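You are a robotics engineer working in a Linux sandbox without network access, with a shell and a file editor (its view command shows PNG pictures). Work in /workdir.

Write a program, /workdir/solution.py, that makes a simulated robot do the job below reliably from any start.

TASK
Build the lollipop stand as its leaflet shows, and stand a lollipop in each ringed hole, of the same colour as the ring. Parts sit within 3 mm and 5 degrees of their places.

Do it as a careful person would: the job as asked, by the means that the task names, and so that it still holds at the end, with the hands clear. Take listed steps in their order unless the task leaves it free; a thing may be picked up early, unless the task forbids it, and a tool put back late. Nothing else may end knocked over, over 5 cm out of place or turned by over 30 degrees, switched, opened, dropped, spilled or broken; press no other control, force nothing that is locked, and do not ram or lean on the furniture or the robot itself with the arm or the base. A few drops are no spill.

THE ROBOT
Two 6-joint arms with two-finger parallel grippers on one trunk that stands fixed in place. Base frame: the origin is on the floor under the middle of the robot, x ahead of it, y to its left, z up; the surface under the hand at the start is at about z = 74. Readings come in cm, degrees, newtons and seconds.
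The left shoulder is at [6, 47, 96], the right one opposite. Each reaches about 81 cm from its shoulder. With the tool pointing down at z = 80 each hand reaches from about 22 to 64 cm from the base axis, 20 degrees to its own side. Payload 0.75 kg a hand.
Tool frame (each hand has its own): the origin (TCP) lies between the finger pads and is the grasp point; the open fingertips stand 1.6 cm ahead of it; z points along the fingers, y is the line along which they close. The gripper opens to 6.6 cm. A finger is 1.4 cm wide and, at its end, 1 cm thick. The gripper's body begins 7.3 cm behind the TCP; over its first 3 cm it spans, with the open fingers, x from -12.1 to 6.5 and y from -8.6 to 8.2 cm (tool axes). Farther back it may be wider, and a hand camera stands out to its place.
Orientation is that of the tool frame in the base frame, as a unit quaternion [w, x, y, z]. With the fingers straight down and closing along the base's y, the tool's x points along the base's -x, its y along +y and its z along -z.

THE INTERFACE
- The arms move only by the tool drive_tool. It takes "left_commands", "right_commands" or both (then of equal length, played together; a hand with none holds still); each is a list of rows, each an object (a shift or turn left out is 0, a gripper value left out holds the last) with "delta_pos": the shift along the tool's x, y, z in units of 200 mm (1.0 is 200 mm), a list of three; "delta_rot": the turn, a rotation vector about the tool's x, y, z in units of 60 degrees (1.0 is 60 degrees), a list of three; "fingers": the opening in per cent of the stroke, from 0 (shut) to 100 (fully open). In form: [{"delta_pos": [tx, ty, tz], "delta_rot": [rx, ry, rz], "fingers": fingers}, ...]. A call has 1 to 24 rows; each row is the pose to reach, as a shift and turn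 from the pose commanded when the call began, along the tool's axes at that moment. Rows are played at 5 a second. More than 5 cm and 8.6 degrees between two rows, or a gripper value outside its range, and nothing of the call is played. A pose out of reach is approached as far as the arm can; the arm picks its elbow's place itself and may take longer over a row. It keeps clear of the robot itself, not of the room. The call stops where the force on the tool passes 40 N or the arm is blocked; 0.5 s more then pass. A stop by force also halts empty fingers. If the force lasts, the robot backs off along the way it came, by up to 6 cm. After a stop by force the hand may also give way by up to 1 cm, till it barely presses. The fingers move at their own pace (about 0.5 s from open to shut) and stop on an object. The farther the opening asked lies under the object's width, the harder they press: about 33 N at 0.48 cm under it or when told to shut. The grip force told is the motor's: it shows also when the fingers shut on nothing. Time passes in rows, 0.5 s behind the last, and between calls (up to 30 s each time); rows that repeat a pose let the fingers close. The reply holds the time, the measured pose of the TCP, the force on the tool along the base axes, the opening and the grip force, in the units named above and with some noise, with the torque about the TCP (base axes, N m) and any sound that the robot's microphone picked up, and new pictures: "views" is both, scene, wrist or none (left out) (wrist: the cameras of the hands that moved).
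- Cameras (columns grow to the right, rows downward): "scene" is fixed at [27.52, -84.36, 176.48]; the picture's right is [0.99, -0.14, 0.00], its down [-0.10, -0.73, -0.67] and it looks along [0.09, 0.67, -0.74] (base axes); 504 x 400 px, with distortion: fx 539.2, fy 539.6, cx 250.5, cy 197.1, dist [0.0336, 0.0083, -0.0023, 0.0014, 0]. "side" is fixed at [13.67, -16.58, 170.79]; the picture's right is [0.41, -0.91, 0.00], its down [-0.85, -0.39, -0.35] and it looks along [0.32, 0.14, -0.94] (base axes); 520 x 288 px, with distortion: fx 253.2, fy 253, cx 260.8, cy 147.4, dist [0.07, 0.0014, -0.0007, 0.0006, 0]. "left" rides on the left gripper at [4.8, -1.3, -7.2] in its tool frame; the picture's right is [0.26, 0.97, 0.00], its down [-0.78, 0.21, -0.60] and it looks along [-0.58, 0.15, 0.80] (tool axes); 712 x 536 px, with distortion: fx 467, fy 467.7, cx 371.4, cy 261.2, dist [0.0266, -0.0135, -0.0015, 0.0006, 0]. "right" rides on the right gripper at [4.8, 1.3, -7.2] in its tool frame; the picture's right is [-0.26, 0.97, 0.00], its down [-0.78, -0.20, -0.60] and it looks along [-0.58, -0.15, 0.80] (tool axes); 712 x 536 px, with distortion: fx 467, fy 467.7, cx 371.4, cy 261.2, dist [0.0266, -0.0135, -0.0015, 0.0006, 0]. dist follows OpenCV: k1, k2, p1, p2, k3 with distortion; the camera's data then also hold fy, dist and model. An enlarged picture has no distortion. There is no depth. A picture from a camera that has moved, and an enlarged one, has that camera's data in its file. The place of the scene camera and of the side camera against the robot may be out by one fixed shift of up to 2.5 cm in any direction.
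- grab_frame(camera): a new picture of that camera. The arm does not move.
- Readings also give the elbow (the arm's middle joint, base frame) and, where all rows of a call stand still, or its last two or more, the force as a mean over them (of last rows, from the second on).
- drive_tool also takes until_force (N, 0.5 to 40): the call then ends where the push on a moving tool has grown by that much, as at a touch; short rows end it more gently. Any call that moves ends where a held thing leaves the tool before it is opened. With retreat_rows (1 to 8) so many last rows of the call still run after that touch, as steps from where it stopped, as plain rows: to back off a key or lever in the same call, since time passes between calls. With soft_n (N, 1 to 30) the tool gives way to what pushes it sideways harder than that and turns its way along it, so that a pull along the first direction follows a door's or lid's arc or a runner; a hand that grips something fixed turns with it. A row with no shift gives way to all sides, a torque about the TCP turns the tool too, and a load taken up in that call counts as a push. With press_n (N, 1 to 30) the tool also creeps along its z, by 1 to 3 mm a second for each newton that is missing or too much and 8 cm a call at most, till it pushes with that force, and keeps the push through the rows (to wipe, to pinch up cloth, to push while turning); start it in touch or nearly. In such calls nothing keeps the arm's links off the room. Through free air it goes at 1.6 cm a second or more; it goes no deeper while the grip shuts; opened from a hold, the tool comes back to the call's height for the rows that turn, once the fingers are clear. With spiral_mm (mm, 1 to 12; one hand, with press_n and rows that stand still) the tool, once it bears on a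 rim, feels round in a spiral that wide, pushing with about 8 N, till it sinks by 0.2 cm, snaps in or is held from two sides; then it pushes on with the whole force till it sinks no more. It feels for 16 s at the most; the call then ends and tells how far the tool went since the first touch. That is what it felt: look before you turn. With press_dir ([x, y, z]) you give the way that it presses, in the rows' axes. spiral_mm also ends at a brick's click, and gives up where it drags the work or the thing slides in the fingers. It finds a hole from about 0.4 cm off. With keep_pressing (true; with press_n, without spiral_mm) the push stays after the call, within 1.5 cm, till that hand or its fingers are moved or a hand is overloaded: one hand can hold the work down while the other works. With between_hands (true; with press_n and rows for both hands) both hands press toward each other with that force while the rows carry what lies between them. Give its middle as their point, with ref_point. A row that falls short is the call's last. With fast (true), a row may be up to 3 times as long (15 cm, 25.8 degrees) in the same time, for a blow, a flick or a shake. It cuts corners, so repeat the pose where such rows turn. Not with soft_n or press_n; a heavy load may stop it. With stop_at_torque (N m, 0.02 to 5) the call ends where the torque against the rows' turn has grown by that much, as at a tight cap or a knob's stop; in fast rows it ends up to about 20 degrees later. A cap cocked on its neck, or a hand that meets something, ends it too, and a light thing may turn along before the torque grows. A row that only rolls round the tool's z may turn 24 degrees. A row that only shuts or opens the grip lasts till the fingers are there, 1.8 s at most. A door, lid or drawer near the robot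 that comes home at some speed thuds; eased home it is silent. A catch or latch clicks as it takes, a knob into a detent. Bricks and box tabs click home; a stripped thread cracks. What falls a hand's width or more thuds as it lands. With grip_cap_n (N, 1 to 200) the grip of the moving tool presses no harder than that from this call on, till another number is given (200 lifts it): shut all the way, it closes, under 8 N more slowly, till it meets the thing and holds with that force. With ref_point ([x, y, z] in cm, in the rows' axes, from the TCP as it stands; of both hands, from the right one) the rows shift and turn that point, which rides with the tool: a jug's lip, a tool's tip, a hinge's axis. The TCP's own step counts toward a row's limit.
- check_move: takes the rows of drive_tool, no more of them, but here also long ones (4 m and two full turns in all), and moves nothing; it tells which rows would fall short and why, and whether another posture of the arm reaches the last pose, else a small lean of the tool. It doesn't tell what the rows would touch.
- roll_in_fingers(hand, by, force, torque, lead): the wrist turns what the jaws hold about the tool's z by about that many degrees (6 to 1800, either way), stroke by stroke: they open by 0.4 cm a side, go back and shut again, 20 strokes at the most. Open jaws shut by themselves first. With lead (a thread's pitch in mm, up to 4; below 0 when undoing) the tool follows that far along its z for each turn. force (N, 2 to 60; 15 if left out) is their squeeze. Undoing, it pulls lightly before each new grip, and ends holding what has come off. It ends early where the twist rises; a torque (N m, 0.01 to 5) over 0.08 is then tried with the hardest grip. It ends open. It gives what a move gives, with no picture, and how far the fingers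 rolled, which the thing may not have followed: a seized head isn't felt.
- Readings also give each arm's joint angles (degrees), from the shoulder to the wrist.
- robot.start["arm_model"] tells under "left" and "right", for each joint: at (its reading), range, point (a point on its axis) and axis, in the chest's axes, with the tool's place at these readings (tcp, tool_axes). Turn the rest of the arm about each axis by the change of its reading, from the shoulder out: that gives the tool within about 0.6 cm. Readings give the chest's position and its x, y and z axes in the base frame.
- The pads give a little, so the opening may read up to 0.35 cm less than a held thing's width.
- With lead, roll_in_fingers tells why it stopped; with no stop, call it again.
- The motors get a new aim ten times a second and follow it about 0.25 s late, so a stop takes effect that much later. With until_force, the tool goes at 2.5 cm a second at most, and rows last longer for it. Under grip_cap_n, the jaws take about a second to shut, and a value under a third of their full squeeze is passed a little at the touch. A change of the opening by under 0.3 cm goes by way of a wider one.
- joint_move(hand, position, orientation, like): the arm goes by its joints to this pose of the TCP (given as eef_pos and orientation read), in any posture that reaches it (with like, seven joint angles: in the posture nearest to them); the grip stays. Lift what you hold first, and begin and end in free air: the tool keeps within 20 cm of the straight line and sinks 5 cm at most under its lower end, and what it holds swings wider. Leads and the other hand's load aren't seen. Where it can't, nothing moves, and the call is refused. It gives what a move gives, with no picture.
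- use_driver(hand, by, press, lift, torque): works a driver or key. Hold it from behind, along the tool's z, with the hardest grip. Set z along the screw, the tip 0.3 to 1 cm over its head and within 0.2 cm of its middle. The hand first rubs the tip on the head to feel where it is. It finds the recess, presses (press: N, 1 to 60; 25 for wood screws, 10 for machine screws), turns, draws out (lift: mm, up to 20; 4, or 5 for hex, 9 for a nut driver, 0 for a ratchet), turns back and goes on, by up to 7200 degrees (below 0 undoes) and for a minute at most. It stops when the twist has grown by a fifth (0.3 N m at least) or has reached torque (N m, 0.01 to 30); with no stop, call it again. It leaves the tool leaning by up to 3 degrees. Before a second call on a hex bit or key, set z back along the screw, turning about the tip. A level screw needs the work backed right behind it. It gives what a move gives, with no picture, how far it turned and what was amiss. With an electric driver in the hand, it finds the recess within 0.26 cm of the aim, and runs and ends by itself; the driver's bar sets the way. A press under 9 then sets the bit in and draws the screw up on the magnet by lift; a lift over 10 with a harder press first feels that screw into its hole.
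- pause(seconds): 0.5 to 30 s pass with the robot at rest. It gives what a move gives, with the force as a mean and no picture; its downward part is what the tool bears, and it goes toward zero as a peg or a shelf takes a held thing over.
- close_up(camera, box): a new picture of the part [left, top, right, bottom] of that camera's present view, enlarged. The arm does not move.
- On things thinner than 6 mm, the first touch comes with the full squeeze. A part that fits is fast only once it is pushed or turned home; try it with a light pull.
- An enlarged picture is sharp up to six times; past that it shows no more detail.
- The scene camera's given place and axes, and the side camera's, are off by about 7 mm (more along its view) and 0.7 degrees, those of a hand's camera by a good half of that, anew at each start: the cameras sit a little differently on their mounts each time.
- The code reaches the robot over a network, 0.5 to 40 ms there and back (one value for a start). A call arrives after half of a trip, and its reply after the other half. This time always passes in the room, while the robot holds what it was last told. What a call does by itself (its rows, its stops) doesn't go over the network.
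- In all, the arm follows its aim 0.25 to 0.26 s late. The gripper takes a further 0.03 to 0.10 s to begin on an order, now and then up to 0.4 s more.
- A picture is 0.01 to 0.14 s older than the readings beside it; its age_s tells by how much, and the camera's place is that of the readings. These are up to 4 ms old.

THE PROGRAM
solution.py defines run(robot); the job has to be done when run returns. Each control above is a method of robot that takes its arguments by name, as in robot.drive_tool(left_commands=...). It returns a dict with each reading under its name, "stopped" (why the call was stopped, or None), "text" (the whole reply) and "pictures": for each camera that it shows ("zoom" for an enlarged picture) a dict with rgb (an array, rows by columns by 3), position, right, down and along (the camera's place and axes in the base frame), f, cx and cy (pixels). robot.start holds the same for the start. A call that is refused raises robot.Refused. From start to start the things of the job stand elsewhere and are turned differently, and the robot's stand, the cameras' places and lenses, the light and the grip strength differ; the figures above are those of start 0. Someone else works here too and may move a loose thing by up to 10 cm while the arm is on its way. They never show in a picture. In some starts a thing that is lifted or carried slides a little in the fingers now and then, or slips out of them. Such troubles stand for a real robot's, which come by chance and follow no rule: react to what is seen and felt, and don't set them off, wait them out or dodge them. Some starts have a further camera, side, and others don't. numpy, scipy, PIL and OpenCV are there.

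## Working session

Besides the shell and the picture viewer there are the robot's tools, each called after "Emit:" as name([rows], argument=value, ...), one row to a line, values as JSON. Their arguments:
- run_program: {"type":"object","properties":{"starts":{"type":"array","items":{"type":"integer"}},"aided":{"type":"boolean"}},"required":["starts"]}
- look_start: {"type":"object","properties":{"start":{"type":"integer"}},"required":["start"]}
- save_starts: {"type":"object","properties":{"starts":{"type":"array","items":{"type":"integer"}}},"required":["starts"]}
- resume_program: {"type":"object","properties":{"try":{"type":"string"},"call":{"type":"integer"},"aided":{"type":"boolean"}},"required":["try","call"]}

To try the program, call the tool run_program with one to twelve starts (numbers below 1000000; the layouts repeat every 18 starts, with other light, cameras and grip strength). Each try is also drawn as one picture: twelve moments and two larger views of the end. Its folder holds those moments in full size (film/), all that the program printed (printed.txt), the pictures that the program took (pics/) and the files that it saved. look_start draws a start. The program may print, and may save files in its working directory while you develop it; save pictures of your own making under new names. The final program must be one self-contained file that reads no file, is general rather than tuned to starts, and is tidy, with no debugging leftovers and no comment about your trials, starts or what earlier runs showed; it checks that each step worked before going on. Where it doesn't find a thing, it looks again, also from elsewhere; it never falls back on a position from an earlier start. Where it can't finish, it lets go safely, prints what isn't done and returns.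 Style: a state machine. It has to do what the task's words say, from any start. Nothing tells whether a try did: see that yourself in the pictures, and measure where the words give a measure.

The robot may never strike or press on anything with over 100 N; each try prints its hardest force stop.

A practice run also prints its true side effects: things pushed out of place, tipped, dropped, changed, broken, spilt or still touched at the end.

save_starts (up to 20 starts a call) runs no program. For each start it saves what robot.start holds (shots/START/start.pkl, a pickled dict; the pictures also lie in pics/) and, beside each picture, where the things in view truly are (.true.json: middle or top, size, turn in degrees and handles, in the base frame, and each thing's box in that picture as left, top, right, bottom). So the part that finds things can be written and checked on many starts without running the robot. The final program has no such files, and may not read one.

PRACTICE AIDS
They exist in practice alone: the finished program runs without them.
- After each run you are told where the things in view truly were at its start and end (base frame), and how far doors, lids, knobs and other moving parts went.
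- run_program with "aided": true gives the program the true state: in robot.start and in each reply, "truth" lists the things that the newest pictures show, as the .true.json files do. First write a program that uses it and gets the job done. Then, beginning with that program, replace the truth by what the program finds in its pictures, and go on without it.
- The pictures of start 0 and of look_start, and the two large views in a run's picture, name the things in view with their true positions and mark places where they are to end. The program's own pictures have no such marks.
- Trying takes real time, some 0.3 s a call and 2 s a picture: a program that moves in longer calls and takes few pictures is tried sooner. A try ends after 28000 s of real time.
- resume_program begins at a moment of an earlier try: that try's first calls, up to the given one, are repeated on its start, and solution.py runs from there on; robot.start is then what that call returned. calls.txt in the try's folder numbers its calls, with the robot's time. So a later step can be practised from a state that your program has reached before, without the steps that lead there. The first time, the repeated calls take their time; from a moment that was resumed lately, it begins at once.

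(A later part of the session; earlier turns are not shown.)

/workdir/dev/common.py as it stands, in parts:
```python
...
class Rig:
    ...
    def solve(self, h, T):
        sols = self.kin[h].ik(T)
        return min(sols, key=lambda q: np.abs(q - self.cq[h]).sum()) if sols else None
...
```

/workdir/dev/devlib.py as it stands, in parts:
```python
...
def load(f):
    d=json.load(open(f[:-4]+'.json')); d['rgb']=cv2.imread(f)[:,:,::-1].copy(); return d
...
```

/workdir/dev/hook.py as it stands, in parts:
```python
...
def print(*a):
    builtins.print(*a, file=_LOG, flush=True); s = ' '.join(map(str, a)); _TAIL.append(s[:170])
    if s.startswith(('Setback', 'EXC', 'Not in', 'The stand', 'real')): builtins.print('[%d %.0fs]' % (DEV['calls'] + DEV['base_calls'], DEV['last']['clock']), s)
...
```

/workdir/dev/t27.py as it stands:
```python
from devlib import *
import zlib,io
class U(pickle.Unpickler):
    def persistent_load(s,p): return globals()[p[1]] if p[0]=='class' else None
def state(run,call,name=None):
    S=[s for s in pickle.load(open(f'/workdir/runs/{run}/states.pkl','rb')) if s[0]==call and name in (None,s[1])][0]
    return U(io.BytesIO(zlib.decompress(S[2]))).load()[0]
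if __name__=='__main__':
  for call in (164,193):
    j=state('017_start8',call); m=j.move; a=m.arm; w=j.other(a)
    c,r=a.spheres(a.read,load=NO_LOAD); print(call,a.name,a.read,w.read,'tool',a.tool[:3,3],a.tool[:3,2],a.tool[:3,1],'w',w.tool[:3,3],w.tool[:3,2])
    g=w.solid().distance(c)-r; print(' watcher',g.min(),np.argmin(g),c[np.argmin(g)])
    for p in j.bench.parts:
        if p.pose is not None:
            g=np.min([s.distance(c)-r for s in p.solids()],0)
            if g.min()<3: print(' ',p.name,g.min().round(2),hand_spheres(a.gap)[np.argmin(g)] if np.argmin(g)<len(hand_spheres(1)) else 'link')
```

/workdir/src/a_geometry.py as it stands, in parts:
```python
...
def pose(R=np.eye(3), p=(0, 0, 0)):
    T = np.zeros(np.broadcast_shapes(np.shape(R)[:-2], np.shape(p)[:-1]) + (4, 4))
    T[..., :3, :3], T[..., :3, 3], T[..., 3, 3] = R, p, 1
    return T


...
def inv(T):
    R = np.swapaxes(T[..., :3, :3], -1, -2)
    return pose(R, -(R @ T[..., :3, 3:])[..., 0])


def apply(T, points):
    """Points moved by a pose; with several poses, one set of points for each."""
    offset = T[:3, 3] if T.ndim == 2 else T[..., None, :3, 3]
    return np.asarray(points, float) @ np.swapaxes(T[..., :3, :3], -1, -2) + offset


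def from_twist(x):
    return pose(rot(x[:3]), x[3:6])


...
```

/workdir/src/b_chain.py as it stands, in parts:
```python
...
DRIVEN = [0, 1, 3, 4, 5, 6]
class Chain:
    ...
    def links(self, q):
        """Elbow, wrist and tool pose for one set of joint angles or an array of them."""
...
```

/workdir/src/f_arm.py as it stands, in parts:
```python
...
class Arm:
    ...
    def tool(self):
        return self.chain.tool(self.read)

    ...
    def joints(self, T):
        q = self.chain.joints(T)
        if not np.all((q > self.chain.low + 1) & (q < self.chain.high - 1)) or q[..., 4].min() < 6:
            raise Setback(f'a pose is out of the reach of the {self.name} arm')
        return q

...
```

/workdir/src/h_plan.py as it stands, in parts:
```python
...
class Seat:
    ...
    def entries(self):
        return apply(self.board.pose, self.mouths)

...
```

```bash
cd /workdir/dev; cat > t52.py <<'E'
from t27 import *
r='021_start70'
L=pickle.load(open(f'/workdir/runs/{r}/log.pkl','rb'))
j=state(r,149,'insert'); m=j.move; a=m.arm
tip=lambda q: apply(a.chain.tool(q)@j.aim,[0,0,-7.5])-m.seat.entries()[0]
print('trail',a.trail, 'bend',a.chain.bend, 'offsets',a.chain.offsets)
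prev=None
for c,name,kw,rep in L:
    if 'cmd' in rep and rep['cmd'][0]=='left':
        _,cmd,read=rep['cmd']
        if 144<=c<=158:
            print(c,'cmd tip',tip(cmd),'read tip',tip(read),'told joints',np.array(rep['left_joint angles'])[DRIVEN]-read, rep['left_joint angles'][2])
            if c in(149,150,158):
                T0=a.nominal.tool(prev)
                for row in kw['left_commands']:
                    T=T0@from_twist(np.r_[np.array(row['delta_rot'])*60,np.array(row['delta_pos'])*20]); q=a.nominal.joints(T); print('      ',q,tip(q))
        prev=cmd
E
python3 t52.py
```

```text
trail [[ 0.02 -0.6   0.95  0.42 -0.11  0.  ]
 [-0.17  0.    0.    0.   -0.14 -0.94]] bend 11.220804013389445 offsets [ 0.39 -0.33  0.08 -0.3  -1.33 -1.18]
144 cmd tip [-2.42 33.6  -6.22] read tip [-2.74 33.71 -7.08] told joints [ 56.57   0.03  -0.1   -5.32   0.16 -80.24] 0.0
146 cmd tip [0.04 0.04 2.94] read tip [ 0.06 -0.05  2.86] told joints [ 130.38   -0.16    0.38 -185.66   -0.11 -161.17] 0.0
147 cmd tip [-0.63  1.45  0.86] read tip [-0.12  1.51  1.23] told joints [ 129.57   -0.03    0.13 -198.64    0.   -143.64] 0.0
148 cmd tip [-0.95  1.36  1.02] read tip [-0.27  1.33  1.57] told joints [ 129.42   -0.04    0.12 -191.34    0.01 -150.69] 0.0
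149 cmd tip [-0.59 -0.02  0.06] read tip [-0.12  0.03  0.42] told joints [ 130.4    -0.05    0.15 -189.41    0.05 -155.39] 0.0
       [-64.75  62.86  38.11  92.83  44.86  79.37] [ 0.26 -0.06  3.97]
       [-64.75  62.86  38.11  92.83  44.86  79.37] [ 0.26 -0.06  3.97]
       [-64.75  62.86  38.11  92.83  44.86  79.37] [ 0.26 -0.06  3.97]
       [-65.07  63.98  38.63  93.85  45.26  78.1 ] [-0.07 -0.07  2.4 ]
       [-65.31  64.82  39.02  94.62  45.56  77.15] [-0.33 -0.05  1.23]
       [-65.47  65.38  39.28  95.13  45.76  76.52] [-0.5  -0.03  0.45]
       [-65.55  65.67  39.41  95.39  45.86  76.2 ] [-0.59 -0.02  0.06]
150 cmd tip [-0.27 -0.57  0.67] read tip [ 0.17 -0.42  0.51] told joints [ 130.22   -0.11    0.28 -190.22   -0.05 -153.69] 0.0
       [-64.67  63.7   38.7   94.13  44.85  77.44] [0.3  0.01 2.74]
       [-64.67  63.7   38.7   94.13  44.85  77.44] [0.3  0.01 2.74]
       [-64.67  63.7   38.7   94.13  44.85  77.44] [0.3  0.01 2.74]
       [-64.99  64.87  38.18  95.11  45.26  76.24] [ 0.08 -0.23  1.91]
       [-65.23  65.74  37.79  95.84  45.56  75.33] [-0.09 -0.4   1.29]
       [-65.39  66.32  37.53  96.33  45.77  74.73] [-0.21 -0.52  0.88]
       [-65.47  66.61  37.4   96.57  45.87  74.43] [-0.27 -0.57  0.67]
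151 cmd tip [-0.27 -0.58  0.41] read tip [ 0.17 -0.41  0.47] told joints [ 130.22   -0.11    0.2  -190.5     0.05 -153.28] 0.0
152 cmd tip [-0.27 -0.59 -0.08] read tip [ 0.21 -0.45  0.05] told joints [ 130.32   -0.06    0.05 -191.52    0.02 -152.46] 0.0
153 cmd tip [-0.27 -0.59 -0.08] read tip [ 0.02 -0.69  0.05] told joints [ 130.63    0.05   -0.09 -195.09    0.14 -148.78] 0.0
154 cmd tip [-0.27 -1.26  1.13] read tip [ 0.14 -1.09  0.74] told joints [ 130.71    0.01   -0.1  -194.98    0.18 -148.68] 0.0
155 cmd tip [ 0.15 -1.13  2.41] read tip [ 0.18 -1.29  1.74] told joints [ 130.79   -0.03    0.19 -189.73   -0.05 -155.67] 0.0
156 cmd tip [-0.92  1.26  1.09] read tip [-0.44  1.36  1.52] told joints [ 129.62    0.13   -0.15 -198.47    0.08 -142.26] 0.0
157 cmd tip [-0.49 -0.05  0.17] read tip [ 0.04 -0.05  0.59] told joints [ 130.2    -0.09    0.04 -191.14   -0.09 -152.7 ] 0.0
158 cmd tip [-0.3  -0.47  0.51] read tip [ 0.14 -0.26  0.36] told joints [ 130.16   -0.04   -0.02 -191.      0.06 -152.7 ] 0.0
       [-64.66  63.51  39.33  94.41  44.76  77.38] [0.26 0.12 2.57]
       [-64.66  63.51  39.33  94.41  44.76  77.38] [0.26 0.12 2.57]
       [-64.66  63.51  39.33  94.41  44.76  77.38] [0.26 0.12 2.57]
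       [-64.98  64.67  38.8   95.39  45.17  76.18] [ 0.04 -0.12  1.74]
       [-65.22  65.55  38.41  96.12  45.48  75.27] [-0.13 -0.3   1.12]
       [-65.38  66.13  38.15  96.61  45.69  74.67] [-0.24 -0.41  0.71]
       [-65.46  66.42  38.02  96.85  45.79  74.37] [-0.3  -0.47  0.51]
```

```bash
cd /workdir/dev; cat > t53.py <<'E'
from t27 import *
import sys
for r in sys.argv[1:]:
  L=pickle.load(open(f'/workdir/runs/{r}/log.pkl','rb')); j=state(r,0)
  for a in j.arms:
    A=[];b=[];prev=a.command; pr=a.read; el=[]
    for c,name,kw,rep in L:
        if 'cmd' in rep and rep['cmd'][0]==a.name:
            _,cmd,read=rep['cmd']; T0=a.nominal.tool(prev); rows=kw[a.name+'_commands']
            Q=[prev]+[a.nominal.joints(T0@from_twist(np.r_[np.array(w['delta_rot'])*60,np.array(w['delta_pos'])*20])) for w in rows]
            Q=np.array(Q); prev=cmd
            if len(rows)<4 or len(rows)==24 or np.abs(Q[-1]-cmd).max()>0.1 or np.abs(cmd-read).max()>4: continue
            # backlash state
            s=np.zeros(6)
            for d in np.diff(Q,axis=0): s=np.clip(s+d/np.array([.25,.5,.5,.3,.35,.45]),-1,1)
            T=a.nominal.tool(cmd); c0=pose(p=(45,0,90))
            J=np.array([(a.nominal.joints(c0@from_twist(0.01*e)@inv(c0)@T)-cmd)/0.01 for e in np.eye(6)]).T
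            A.append(np.hstack([J,np.eye(6),np.diag(s)])); b.append(read-cmd); el.append(cmd[2])
    A=np.array(A); b=np.array(b)
    for cols in (slice(6,18),slice(0,18)):
        M=A[:,:,cols].reshape(-1,A[:,:,cols].shape[-1]); x=np.linalg.lstsq(M,b.ravel(),rcond=None)[0]; res=(M@x-b.ravel()).reshape(-1,6)
        print(r,a.name,len(b),'rms',res.std(0),'x',x)
E
python3 t53.py 021_start70 021_start55 021_start57 021_start62
```

```text
 ** On entry to DLASCL parameter number  4 had an illegal value
 ** On entry to DLASCL parameter number  4 had an illegal valueTraceback (most recent call last):
  File "/workdir/dev/t53.py", line 21, in <module>
    M=A[:,:,cols].reshape(-1,A[:,:,cols].shape[-1]); x=np.linalg.lstsq(M,b.ravel(),rcond=None)[0]; res=(M@x-b.ravel()).reshape(-1,6)
                                                       ~~~~~~~~~~~~~~~^^^^^^^^^^^^^^^^^^^^^^^^
    x, resids, rank, s = _umath_linalg.lstsq(a, b, rcond,
                         ~~~~~~~~~~~~~~~~~~~^^^^^^^^^^^^^
                                             signature=signature)
                                             ^^^^^^^^^^^^^^^^^^^^
    raise LinAlgError("SVD did not converge in Linear Least Squares")
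numpy.linalg.LinAlgError: SVD did not converge in Linear Least Squares
```

```bash
cd /workdir/dev; sed -i 's/            if len(rows)<4 or/            if not np.isfinite(Q).all(): print("nan at",c,cmd); continue\n            if len(rows)<4 or/' t53.py; python3 t53.py 021_start70 021_start55 021_start57 021_start62
```

```text
nan at 7 [ 70.16  32.8   75.01 -48.83  86.68 -69.09]
nan at 119 [-1.84 34.47 80.25 43.52 69.65 77.19]
021_start70 right 67 rms [0.27 0.4  0.37 0.44 0.27 0.38] x [-0.04  0.29 -0.05  0.4   0.11 -0.08 -0.22 -0.57 -0.37 -0.12 -0.07 -0.32]
021_start70 right 67 rms [0.19 0.37 0.28 0.25 0.21 0.25] x [  0.96  -0.82  11.67  -9.38   8.19   1.24 -11.69   1.03   0.47   0.02  -0.01   0.06  -0.24  -0.57  -0.39  -0.15  -0.07  -0.3 ]
nan at 146 [-65.15  64.02  37.72  93.28  45.85  79.67]
021_start70 left 41 rms [0.21 0.48 0.78 0.64 0.32 0.66] x [ 0.1   0.47 -0.5  -0.19  0.03  0.35 -0.23 -0.4  -0.29 -0.25 -0.15 -0.49]
021_start70 left 41 rms [0.14 0.32 0.33 0.28 0.24 0.32] x [ -0.62  -1.15  16.72  14.16  11.18   1.08 -16.75   0.74   0.72  -0.31   0.04   0.06  -0.24  -0.51  -0.38  -0.36  -0.14  -0.25]
nan at 80 [32.88 36.4  77.23  6.21 82.74 23.15]
nan at 209 [  61.88   53.24   37.09  -43.45   58.18 -112.01]
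021_start55 right 74 rms [0.28 0.52 0.58 0.58 0.3  0.47] x [ 0.06  0.32 -0.24  0.32  0.2  -0.08 -0.19 -0.58 -0.31 -0.07 -0.09 -0.26]
021_start55 right 74 rms [0.21 0.47 0.4  0.36 0.25 0.34] x [   0.86   -1.08  124.77 -102.1    85.19    1.38 -124.73    1.12    0.6     0.27   -0.07    0.01   -0.23   -0.6    -0.37   -0.13   -0.05   -0.14]
nan at 173 [-62.57  44.08  69.9   88.12  49.01  69.25]
021_start55 left 70 rms [0.25 0.39 0.5  0.61 0.37 0.4 ] x [ 0.08  0.39 -0.27 -0.17  0.19  0.15 -0.19 -0.5  -0.19 -0.19 -0.21 -0.38]
021_start55 left 70 rms [0.18 0.33 0.31 0.25 0.28 0.26] x [ -0.69  -0.91  64.28  53.01  43.52   1.02 -64.25   0.83   0.51  -0.06   0.05   0.05  -0.23  -0.52  -0.26  -0.24  -0.2   -0.28]
nan at 223 [ 42.77  24.2  108.72 -22.98  57.88 135.61]
021_start57 right 77 rms [0.24 0.33 0.4  0.55 0.29 0.4 ] x [-0.03  0.16  0.01  0.03 -0.03 -0.07 -0.2  -0.57 -0.33 -0.11 -0.13 -0.23]
021_start57 right 77 rms [0.14 0.28 0.26 0.25 0.22 0.24] x [  1.04  -0.97 -31.01  25.61 -20.83   1.35  30.96   1.06   0.48  -0.02  -0.06  -0.09  -0.23  -0.58  -0.4   -0.12  -0.09  -0.27]
nan at 168 [-16.53  41.53  76.     1.88  52.84   3.85]
nan at 176 [-69.87  43.27  68.86  80.64  57.55  74.61]
nan at 186 [-30.2   31.5   93.98  10.57  47.95 -55.13]
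021_start57 left 71 rms [0.22 0.37 0.31 0.59 0.28 0.4 ] x [ 0.05  0.4  -0.15 -0.19  0.07  0.2  -0.19 -0.6  -0.39 -0.19 -0.12 -0.37]
021_start57 left 71 rms [0.11 0.36 0.19 0.26 0.24 0.31] x [ -0.87  -0.77  80.67  66.39  54.66   1.13 -80.69   0.98   0.47   0.04  -0.06  -0.03  -0.25  -0.58  -0.43  -0.25  -0.13  -0.36]
021_start62 right 86 rms [0.21 0.43 0.46 0.5  0.37 0.39] x [-0.01  0.35 -0.14  0.19  0.23 -0.02 -0.28 -0.57 -0.28 -0.15 -0.1  -0.34]
021_start62 right 86 rms [0.16 0.37 0.36 0.29 0.31 0.29] x [  0.73  -0.94 -18.02  15.05 -12.03   1.18  18.     0.96   0.59   0.02  -0.04   0.02  -0.3   -0.58  -0.33  -0.21  -0.11  -0.3 ]
nan at 22 [-70.2   36.36  66.61  41.28  70.71  47.3 ]
021_start62 left 30 rms [0.44 0.27 0.38 0.77 0.32 0.59] x [ 0.23  0.2   0.16 -0.6   0.08  0.47 -0.05 -0.5  -0.38 -0.16 -0.15 -0.16]
021_start62 left 30 rms [0.23 0.31 0.33 0.24 0.25 0.3 ] x [  -0.97   -0.94 -100.25  -82.07  -68.52    1.42  100.35    1.14    0.47   -0.28   -0.      0.26   -0.23   -0.44   -0.4    -0.27   -0.13   -0.21]
```

```bash
cd /workdir/dev; cat > t53.py <<'E'
from t27 import *
import sys
def data(r):
  L=pickle.load(open(f'/workdir/runs/{r}/log.pkl','rb')); j=state(r,0)
  for a in j.arms:
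    out=[]; s=np.zeros(6)
    for c,name,kw,rep in L:
        if name=='joint_move' and kw['hand']==a.name and c>3: break
        if 'cmd' in rep and rep['cmd'][0]==a.name:
            _,cmd,read=rep['cmd']; rows=kw[a.name+'_commands']
            X=[from_twist(np.r_[np.array(w['delta_rot'])*60,np.array(w['delta_pos'])*20]) for w in rows]
            T0=a.nominal.tool(cmd)@inv(X[-1]); Q=np.array([a.nominal.joints(T0@x) for x in [np.eye(4)]+X])
            for d in np.diff(Q,axis=0): s=np.clip(s+d/np.array([.25,.5,.5,.3,.35,.45]),-1,1)
            if len(rows)<4 or np.abs(cmd-read).max()>4: continue
            T=a.nominal.tool(cmd); c0=pose(p=(45,0,90))
            J=np.array([(a.nominal.joints(c0@from_twist(0.01*e)@inv(c0)@T)-cmd)/0.01 for e in np.eye(6)[[0,1,3,4,5,2]]]).T
            def z(q):
                e,w,T=a.nominal.links(q); return np.array([e[2],w[2],T[2,3],T[2,0]])
            G=np.array([(z(read+0.01*e)-z(read))/np.radians(0.01) for e in np.eye(6)])
            out.append((J,G,s.copy(),read-cmd,cmd))
    yield r,a.name,out
D=[d for r in sys.argv[1:] for d in data(r)]
def fit(grav,const,useD=True):
    rows=[];b=[];n=len(D)
    for k,(r,nm,out) in enumerate(D):
        for J,G,s,d,cmd in out:
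            Jd=np.zeros((6,6*n)); Jd[:,6*k:6*k+6]=J*useD
            Gd=np.zeros((6,24))
            for i in range(6): Gd[i,4*i:4*i+4]=G[i]/[30,30,30,1]*grav
            rows.append(np.hstack([np.diag(s),np.eye(6)*const,Gd,Jd])); b.append(d)
    M=np.vstack(rows); b=np.concatenate(b); x=np.linalg.solve(M.T@M+1e-2*np.eye(M.shape[1]),M.T@b); res=(M@x-b).reshape(-1,6)
    print('grav',grav,'const',const,'rms',res.std(0),'fric',x[:6],'const',x[6:12]); 
    if grav: print(x[12:36].reshape(6,4))
    if useD: print(x[36:].reshape(-1,6))
    return x
fit(0,np.array([0,1,1,1,1,1])); fit(1,0); fit(1,np.array([0,1,1,1,1,1]))
E
python3 t53.py 021_start70 021_start55 021_start57 021_start62
```

```text
grav 0 const [0 1 1 1 1 1] rms [0.16 0.36 0.32 0.29 0.26 0.31] fric [-0.26 -0.55 -0.37 -0.2  -0.12 -0.27] const [ 0.    0.99  0.5  -0.   -0.02  0.01]
[[ 0.97 -0.8   0.23  0.24  1.23 -0.05]
 [-0.82 -0.93  0.33 -0.24  1.15  0.07]
 [ 0.95 -0.82  0.18  0.3   1.25 -0.07]
 [-0.78 -0.96  0.31 -0.25  1.17  0.02]
 [ 1.03 -0.94  0.22  0.24  1.3  -0.04]
 [-0.84 -0.8   0.24 -0.26  1.15 -0.03]
 [ 0.74 -0.91  0.27  0.22  1.17 -0.03]
 [-1.02 -0.73  0.14 -0.21  1.32 -0.02]]
grav 1 const 0 rms [0.16 0.25 0.32 0.25 0.25 0.3 ] fric [-0.27 -0.7  -0.37 -0.14 -0.1  -0.28] const [0. 0. 0. 0. 0. 0.]
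[[ 0.    0.    0.    0.  ]
 [-0.44 -0.45 -0.1   0.  ]
 [ 0.   -0.35 -0.13  0.03]
 [ 0.    0.   -0.73 -0.01]
 [ 0.    0.   -0.47  0.03]
 [ 0.    0.    0.    0.11]]
[[ 1.01 -0.88  0.22  0.24  1.3  -0.05]
 [-0.9  -1.06  0.33 -0.26  1.29  0.01]
 [ 1.04 -0.95  0.19  0.3   1.41 -0.05]
 [-0.82 -1.01  0.29 -0.25  1.22 -0.02]
 [ 1.05 -1.01  0.21  0.23  1.35 -0.  ]
 [-0.87 -0.88  0.23 -0.26  1.21 -0.06]
 [ 0.79 -0.96  0.26  0.22  1.23 -0.03]
 [-1.06 -0.74  0.13 -0.24  1.31 -0.07]]
grav 1 const [0 1 1 1 1 1] rms [0.16 0.25 0.32 0.25 0.25 0.3 ] fric [-0.27 -0.7  -0.37 -0.14 -0.1  -0.28] const [ 0.    0.19  0.04  0.03 -0.02 -0.01]
[[ 0.    0.    0.    0.  ]
 [-0.6  -0.28 -0.09 -0.  ]
 [ 0.   -0.32 -0.12  0.03]
 [ 0.    0.   -0.72 -0.01]
 [ 0.    0.   -0.47  0.04]
 [ 0.    0.    0.    0.1 ]]
[[ 1.01 -0.9   0.23  0.24  1.31 -0.05]
 [-0.91 -1.04  0.33 -0.27  1.3   0.01]
 [ 1.03 -0.98  0.19  0.3   1.42 -0.05]
 [-0.84 -1.01  0.29 -0.26  1.24 -0.02]
 [ 1.05 -1.04  0.22  0.23  1.38  0.  ]
 [-0.89 -0.88  0.23 -0.26  1.24 -0.06]
 [ 0.78 -0.98  0.26  0.22  1.25 -0.02]
 [-1.08 -0.73  0.12 -0.24  1.33 -0.07]]
```

```bash
cd /workdir; cat src/g_finding.py | sed -n 1,75p; cd dev; rm -f ../v/m.png; python3 fv.py 2 712 021_start57:84,85,86,89
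```

```text
# ---------------------------------------------------------------- finding things

LEAFLET_WIDTH, LEAFLET_LEAN = 42.0, 25.0
HOLDERS = (24.0, 11.2, 2.0), (15.0, 14.0, 2.0)


def patches(view, colour):
    """The convex outline, in pixels, of each patch of a colour."""
    contours = cv2.findContours(view.mask(colour), cv2.RETR_EXTERNAL, cv2.CHAIN_APPROX_SIMPLE)[0]
    return [2.0 * cv2.convexHull(c)[:, 0] for c in contours if cv2.contourArea(c) >= 12]


def find_board(board, view, level):
    """Finds a board by its rings, given the rough height of its top. The camera's pose may be well out."""
    spots = {}
    for colour in board.rings:
        circles = [cv2.minEnclosingCircle(view.on_level(outline, level)[:, :2].astype(np.float32))
                   for outline in patches(view, colour)]
        spots[colour] = [complex(*centre) for centre, radius in circles if 0.7 < radius / RING_RADIUS < 1.4]
    rings = {colour: complex(*xy) for colour, xy in board.rings.items()}
    guesses = {}
    for a, b in itertools.combinations(rings, 2):
        for p, q in itertools.product(spots[a], spots[b]):
            turn = (q - p) / (rings[b] - rings[a])
            if 0.8 < abs(turn) < 1.25:
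                origin = p - turn * rings[a]
                hits = tuple((c, s) for c in rings for s in spots[c] if abs(origin + turn * rings[c] - s) < 1)
                guesses[hits] = pose(rz(np.angle(turn, deg=True)), (origin.real, origin.imag, level))
    for hits in sorted(guesses, key=len, reverse=True)[:3]:
        points = [(*board.rings[colour], 0) for colour, _ in hits]
        pixels = view.project([(spot.real, spot.imag, level) for _, spot in hits])

        def misses(x):
            return np.r_[(view.project(apply(guesses[hits] @ from_twist(x), points)) - pixels).ravel(), x / 2]
        guess = guesses[hits] @ from_twist(least_squares(misses, np.zeros(6)).x)
        fit = fit_outline(board.outline, [view], guess, doubt(5, 2), (20, 12, 6, 3, 2), 1.2)
        if board.is_seen(fit):
            return fit
    return None


def showing(views, point, most=8):
    """The nearest views that have a point in plain view."""
    return sorted((view for view in views if view.shows(point[None])[0]),
                  key=lambda view: norm(view.at[:3, 3] - point))[:most]


class TableMap:
    """Views laid over a grid of half-centimetre cells that covers the table around the base."""

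    def __init__(self, base, views, xs=(-20, 28), ys=(-52, 56)):
        self.views, self.tints = views, {}
        self.frame = base @ shift(xs[0], ys[0], TABLE - base[2, 3])
        x, y = np.meshgrid(np.arange(0, xs[1] - xs[0], 0.5), np.arange(0, ys[1] - ys[0], 0.5))
        self.points = apply(self.frame, np.stack([x, y, 0 * x], -1))

    def place(self, cell, angle, height=0.0):
        return self.frame @ pose(rz(angle), (cell[0] / 2, cell[1] / 2, height))

    def covers(self, points, margin=0.0):
        xy = apply(inv(self.frame), points)[..., :2]
        return np.all((xy > margin) & (xy < np.array(self.points.shape[1::-1]) / 2 - margin), -1)

    def share_of(self, colour, heights):
        """For each cell, how far the views agree that the colour fills these heights above it."""
        total, count = 0, 0
        for height in heights:
            if height not in self.tints:
                colours, seen = map(np.array, zip(*(view.colours_at(self.points + height * UP) for view in self.views)))
                self.tints[height] = hue_saturation(colours[seen]), seen
            tints, seen = self.tints[height]
            alike = np.zeros(seen.shape, np.float32)
            alike[seen] = likeness(*tints, colour)
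```

View /workdir/v/m.png

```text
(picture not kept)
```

```bash
cd /workdir; cat src/d_vision.py
```

```text
# ---------------------------------------------------------------- pictures

# hue, hue tolerance, and least and most saturation of each colour
TINTS = {
    'red': (-2, 15, 0.36, 2), 'orange': (25, 13, 0.44, 2), 'yellow': (49, 14, 0.36, 2),
    'green': (120, 40, 0.18, 2), 'blue': (210, 24, 0.28, 2), 'purple': (263, 26, 0.24, 2),
    'pink': (-28, 18, 0.16, 2), 'brown': (18, 14, 0.22, 0.48), 'wood': (28, 16, 0.22, 0.62),
    'print': (22, 32, 0.40, 2),
}


def hue_saturation(rgb):
    a = rgb[..., 0] - (rgb[..., 1] + rgb[..., 2]) / 2
    b = (rgb[..., 1] - rgb[..., 2]) * 0.866
    return np.degrees(np.arctan2(b, a)), np.hypot(a, b) / (rgb.max(-1) + 12)


def likeness(hue, saturation, colour):
    """How much pixels look like a colour, from 0 to 1."""
    middle, tolerance, least, most = TINTS[colour]
    by_hue = np.clip(2.5 - 2 * np.abs(wrap(hue - middle)) / tolerance, 0, 1)
    return by_hue * np.clip(0.5 + np.minimum(1.5 * (saturation / least - 1), 8 * (most - saturation)), 0, 1)


def white_balance(rgb):
    """Channel gains that turn the bright, nearly colourless parts of a picture grey."""
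    pixels = np.asarray(rgb, np.float32)[::4, ::4].reshape(-1, 3)
    level = pixels.mean(1)
    pixels = pixels[(level > 0.6 * np.percentile(level, 90)) & (pixels.max(1) < 250)]
    gains = np.ones(3, np.float32)
    for limit in (0.3, 0.15, 0.1):
        grey = pixels[hue_saturation(pixels * gains)[1] < limit]
        if len(grey) > 50:
            gains = np.median(grey.mean(1, keepdims=True) / (grey + 1), axis=0).astype(np.float32)
    return gains / gains.mean()


def told_pose(picture):
    axes = np.column_stack([picture['right'], picture['down'], picture['along']])
    return pose(Rotation.from_matrix(axes).as_matrix(), picture['position'])


def finger_corners(side, gap):
    """Corners of one finger's hull in the tool frame."""
    sections = ((1.6, 0.5, 0.0, 0.2), (-3.6, 2.5, 0.45, 2.45), (-4.8, 3.0, 0.0, 2.5))
    return np.array([(sx * half, side * (gap / 2 + y), z)
                     for z, half, *ys in sections for y in ys for sx in (-1, 1)])


class View:
    """A picture with its lens and the camera's pose; a hand's view also knows where its fingers are."""

    def __init__(self, picture, at, gains=None, mount=None, gap=None):
        gains = white_balance(picture['rgb']) if gains is None else gains
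        self.rgb = cv2.GaussianBlur(np.asarray(picture['rgb'], np.float32) * gains, (0, 0), 0.7)
        self.height, self.width = self.rgb.shape[:2]
        self.focal = np.array([picture['f'], picture.get('fy', picture['f'])])
        self.centre = np.array([picture['cx'], picture['cy']])
        self.dist = np.asarray(picture.get('dist', np.zeros(5)), float)
        self.at, self.mount, self.gap = at, mount, gap
        self.arm = self.joints = self.tint = None
        self.clear = np.zeros((self.height, self.width), np.uint8)
        self.clear[3:-3, 3:-3] = 1
        if mount is not None:
            for side in (-1, 1):
                self.hide(self.pixels(apply(inv(mount), finger_corners(side, gap))), 4)

    def hide(self, pixels, margin):
        hull = cv2.convexHull(np.round(pixels).astype(np.int32))
        cv2.fillConvexPoly(self.clear, hull, 0)
        cv2.polylines(self.clear, [hull], True, 0, 2 * margin)

    def pixels(self, points):
        """Projects points given in the camera's frame."""
        xy = np.clip(points[..., :2] / np.maximum(points[..., 2:], 0.2), -6, 6)
        x, y = xy[..., 0], xy[..., 1]
        k1, k2, p1, p2, k3 = self.dist
        r2 = np.minimum(x * x + y * y, 1.5)
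        radial = 1 + r2 * (k1 + r2 * (k2 + r2 * k3))
        u = x * radial + 2 * p1 * x * y + p2 * (r2 + 2 * x * x)
        v = y * radial + 2 * p2 * x * y + p1 * (r2 + 2 * y * y)
        return np.stack([u, v], -1) * self.focal + self.centre

    def local(self, T):
        return inv(self.at) @ T

    def in_frame(self, frame):
        view = copy.copy(self)
        view.at = inv(frame) @ self.at
        return view

    def project(self, points):
        return self.pixels(apply(inv(self.at), points))

    def rays(self, pixels):
        K = np.array([[self.focal[0], 0, self.centre[0]], [0, self.focal[1], self.centre[1]], [0, 0, 1]])
        xy = cv2.undistortPoints(np.asarray(pixels, float).reshape(-1, 1, 2), K, self.dist).reshape(-1, 2)
        rays = np.column_stack([xy, np.ones(len(xy))]) @ self.at[:3, :3].T
        return (rays / np.linalg.norm(rays, axis=1, keepdims=True)).reshape(np.shape(pixels)[:-1] + (3,))

    def on_level(self, pixels, z):
        """Where the pixels' rays meet the level plane at height z."""
        rays, eye = self.rays(pixels), self.at[:3, 3]
        return eye + rays * ((z - eye[2]) / np.minimum(rays[..., 2:], -0.02))

    def sample(self, pixels):
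        """Colours at the pixels, and whether each is in plain view."""
        shape = pixels.shape[:-1]
        grid = pixels.reshape(shape[0], -1, 2).astype(np.float32)
        colours = cv2.remap(self.rgb, grid, None, cv2.INTER_LINEAR, borderMode=cv2.BORDER_REPLICATE)
        seen = cv2.remap(self.clear, grid, None, cv2.INTER_NEAREST)
        return colours.reshape(shape + (3,)), seen.reshape(shape) > 0

    def colours_at(self, points):
        """Colours of points in the room, and whether each is in plain view."""
        local = apply(inv(self.at), points)
        colours, seen = self.sample(self.pixels(local))
        return colours, seen & (local[..., 2] > 1)

    def shows(self, points, slant=90):
        return self.colours_at(points)[1] & (angle_between(self.at[:3, 3] - points, UP) < slant)

    def mask(self, colour):
        """The pixels of a colour, in a picture of half the size."""
        if self.tint is None:
            self.tint = hue_saturation(self.rgb[::2, ::2])
        return ((likeness(*self.tint, colour) > 0.5) & (self.clear[::2, ::2] > 0)).astype(np.uint8)


# ---------------------------------------------------------------- fitting outlines to pictures

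@dataclass
class Edge:
    """Points along a part of a thing's outline; the cue tells how its inner side looks."""
    name: str
    cue: str
    points: np.ndarray
    along: np.ndarray
    outward: np.ndarray

    def without(self, dropped):
        return Edge(self.name, self.cue, self.points[~dropped], self.along[~dropped], self.outward[~dropped])


def line_edge(name, cue, a, b, outward, count):
    a, b = np.asarray(a, float), np.asarray(b, float)
    points = a + (np.arange(count)[:, None] + 0.5) / count * (b - a)
    return Edge(name, cue, points, np.tile(unit(b - a), (count, 1)), np.tile(outward, (count, 1)))


def arc_edge(name, cue, centre, radius, count, axes=np.eye(3), span=(0, 360)):
    angles = np.radians(span[0] + (np.arange(count)[:, None] + 0.5) / count * (span[1] - span[0]))
    radial = np.cos(angles) * axes[:, 0] + np.sin(angles) * axes[:, 1]
    return Edge(name, cue, centre + radius * radial, np.cross(axes[:, 2], radial), radial)


def stands_out(inner, outer, cue):
    """How well two colours suit the two sides of an edge, up to 1. A 'plain' thing may be lighter or darker."""
    if cue in TINTS:
        return likeness(*hue_saturation(inner), cue) - likeness(*hue_saturation(outer), cue)
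    ratios = np.log((inner + 25) / (outer + 25))
    if cue == 'light':
        return np.minimum(4 * ratios.mean(-1), 1)
    plain = np.clip(3 - 10 * hue_saturation(inner)[1], 0, 1) * np.clip(inner.mean(-1) / 25 - 2, 0, 1)
    return plain * np.minimum(np.maximum(7 * ratios.max(-1), -4 * ratios.min(-1)), 1)


def seek_edge(view, T, edge, reach):
    """Looks for an edge across its projection: pixels found, their normals, and which were seen and found."""
    points = apply(T, edge.points)
    pixels = view.pixels(points)
    along = view.pixels(points + 0.01 * edge.along @ T[:3, :3].T) - pixels
    outward = view.pixels(points + 0.01 * edge.outward @ T[:3, :3].T) - pixels
    normals = along[:, ::-1] * [1, -1] / (np.linalg.norm(along, axis=1, keepdims=True) + 1e-9)
    normals *= np.where(np.sum(normals * outward, 1) < 0, -1, 1)[:, None]
    steps = np.arange(-round(2 * reach) - 6, round(2 * reach) + 7) / 2
    colours, clear = view.sample(pixels[:, None] + steps[:, None] * normals[:, None])
    offsets = steps[6:-6]
    drop = stands_out(colours[:, 3:-9], colours[:, 9:-3], edge.cue) * (clear[:, 3:-9] & clear[:, 9:-3])
    best = np.argmax(drop * (1 - 0.4 * (offsets / reach) ** 2), 1)
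    rows = np.arange(len(best))
    contrast = np.linalg.norm(colours[:, 2:] - colours[:, :-2], axis=2)
    near = best[:, None] + 5 + np.arange(-3, 4)
    peak = near[rows, np.argmax(contrast[rows[:, None], near], 1)]
    a, b, c = (contrast[rows, peak + k] for k in (-1, 0, 1))
    offset = steps[peak + 1] + 0.5 * np.clip(0.5 * (a - c) / np.minimum(a - 2 * b + c, -1e-6), -1, 1)
    seen = clear[:, len(steps) // 2] & (points[:, 2] > 1)
    return pixels + offset[:, None] * normals, normals, seen, seen & (drop[rows, best] > 0.22)


@dataclass
class Fit:
    """A fitted pose, its information matrix and, for each named edge, the points in all, seen and matched."""
    pose: np.ndarray
    information: np.ndarray
    counts: dict

    def total(self, names):
        rows = [row for name, row in self.counts.items() if not names or name in names]
        return np.sum(rows, axis=0) if rows else np.zeros(3)

    def matched(self, *names):
        return int(self.total(names)[2])

    def share(self, *names):
        _, seen, matched = self.total(names)
        return matched / max(seen, 1)


NOT_FOUND = Fit(None, None, {})


def doubt(turn, move, about=np.eye(4)):
    """The covariance of a pose that may be out by `turn` and `move` in a frame that is given relative to it."""
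    R, p = about[:3, :3], about[:3, 3]
    spreads = np.block([[R, np.zeros((3, 3))], [np.radians(np.cross(p, R.T).T), R]])
    spreads = spreads * np.r_[np.broadcast_to(turn, 3), np.broadcast_to(move, 3)]
    return spreads @ spreads.T


def fit_outline(outline, views, guess, covariance, reaches, slack=2.0, start=None):
    """Moves a thing from a guessed pose, as far as its covariance allows, onto its edges in the views.

    outline(eye) lists its edges as seen from a point; reaches are the search widths in pixels, round by round.
    """
    prior = np.linalg.inv(covariance)
    T, information, counts = guess if start is None else start, prior, {}
    for reach in reaches:
        finds = []
        for view in views:
            local = view.local(T)
            edges = [edge for edge in outline(inv(local)[:3, 3]) if len(edge.points)]
            names = np.concatenate([[edge.name] * len(edge.points) for edge in edges])
            points = np.concatenate([edge.points for edge in edges])
            sought = [np.concatenate(column) for column in zip(*(seek_edge(view, local, e, reach) for e in edges))]
            finds.append((view, names, points, *sought))
        scale = max(0.5 * slack, reach / 4)
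        for _ in range(4):
            information, tallies = prior.copy(), []
            pull = -prior @ to_twist(inv(guess) @ T)
            for view, names, points, pixels, normals, seen, found in finds:
                local = view.local(T)
                P = apply(local, points)
                miss = np.sum((view.pixels(P) - pixels) * normals, 1)
                n = normals * view.focal / P[:, 2:]
                n = np.column_stack([n, -np.sum(n * P[:, :2], 1) / P[:, 2]]) @ local[:3, :3]
                J = np.column_stack([np.radians(np.cross(points, n)), n])
                weights = found * 0.25 / (scale ** 2 + miss ** 2)
                information += J.T @ (J * weights[:, None])
                pull -= J.T @ (weights * miss)
                tallies.append((names, np.column_stack([np.ones(len(miss)), seen, found & (np.abs(miss) < slack)])))
            T = T @ from_twist(np.linalg.solve(information, pull))
        counts = {}
        for names, tally in tallies:
            for name in set(names):
                counts[name] = counts.get(name, 0) + tally[names == name].sum(0)
    return Fit(T, information, counts)
```

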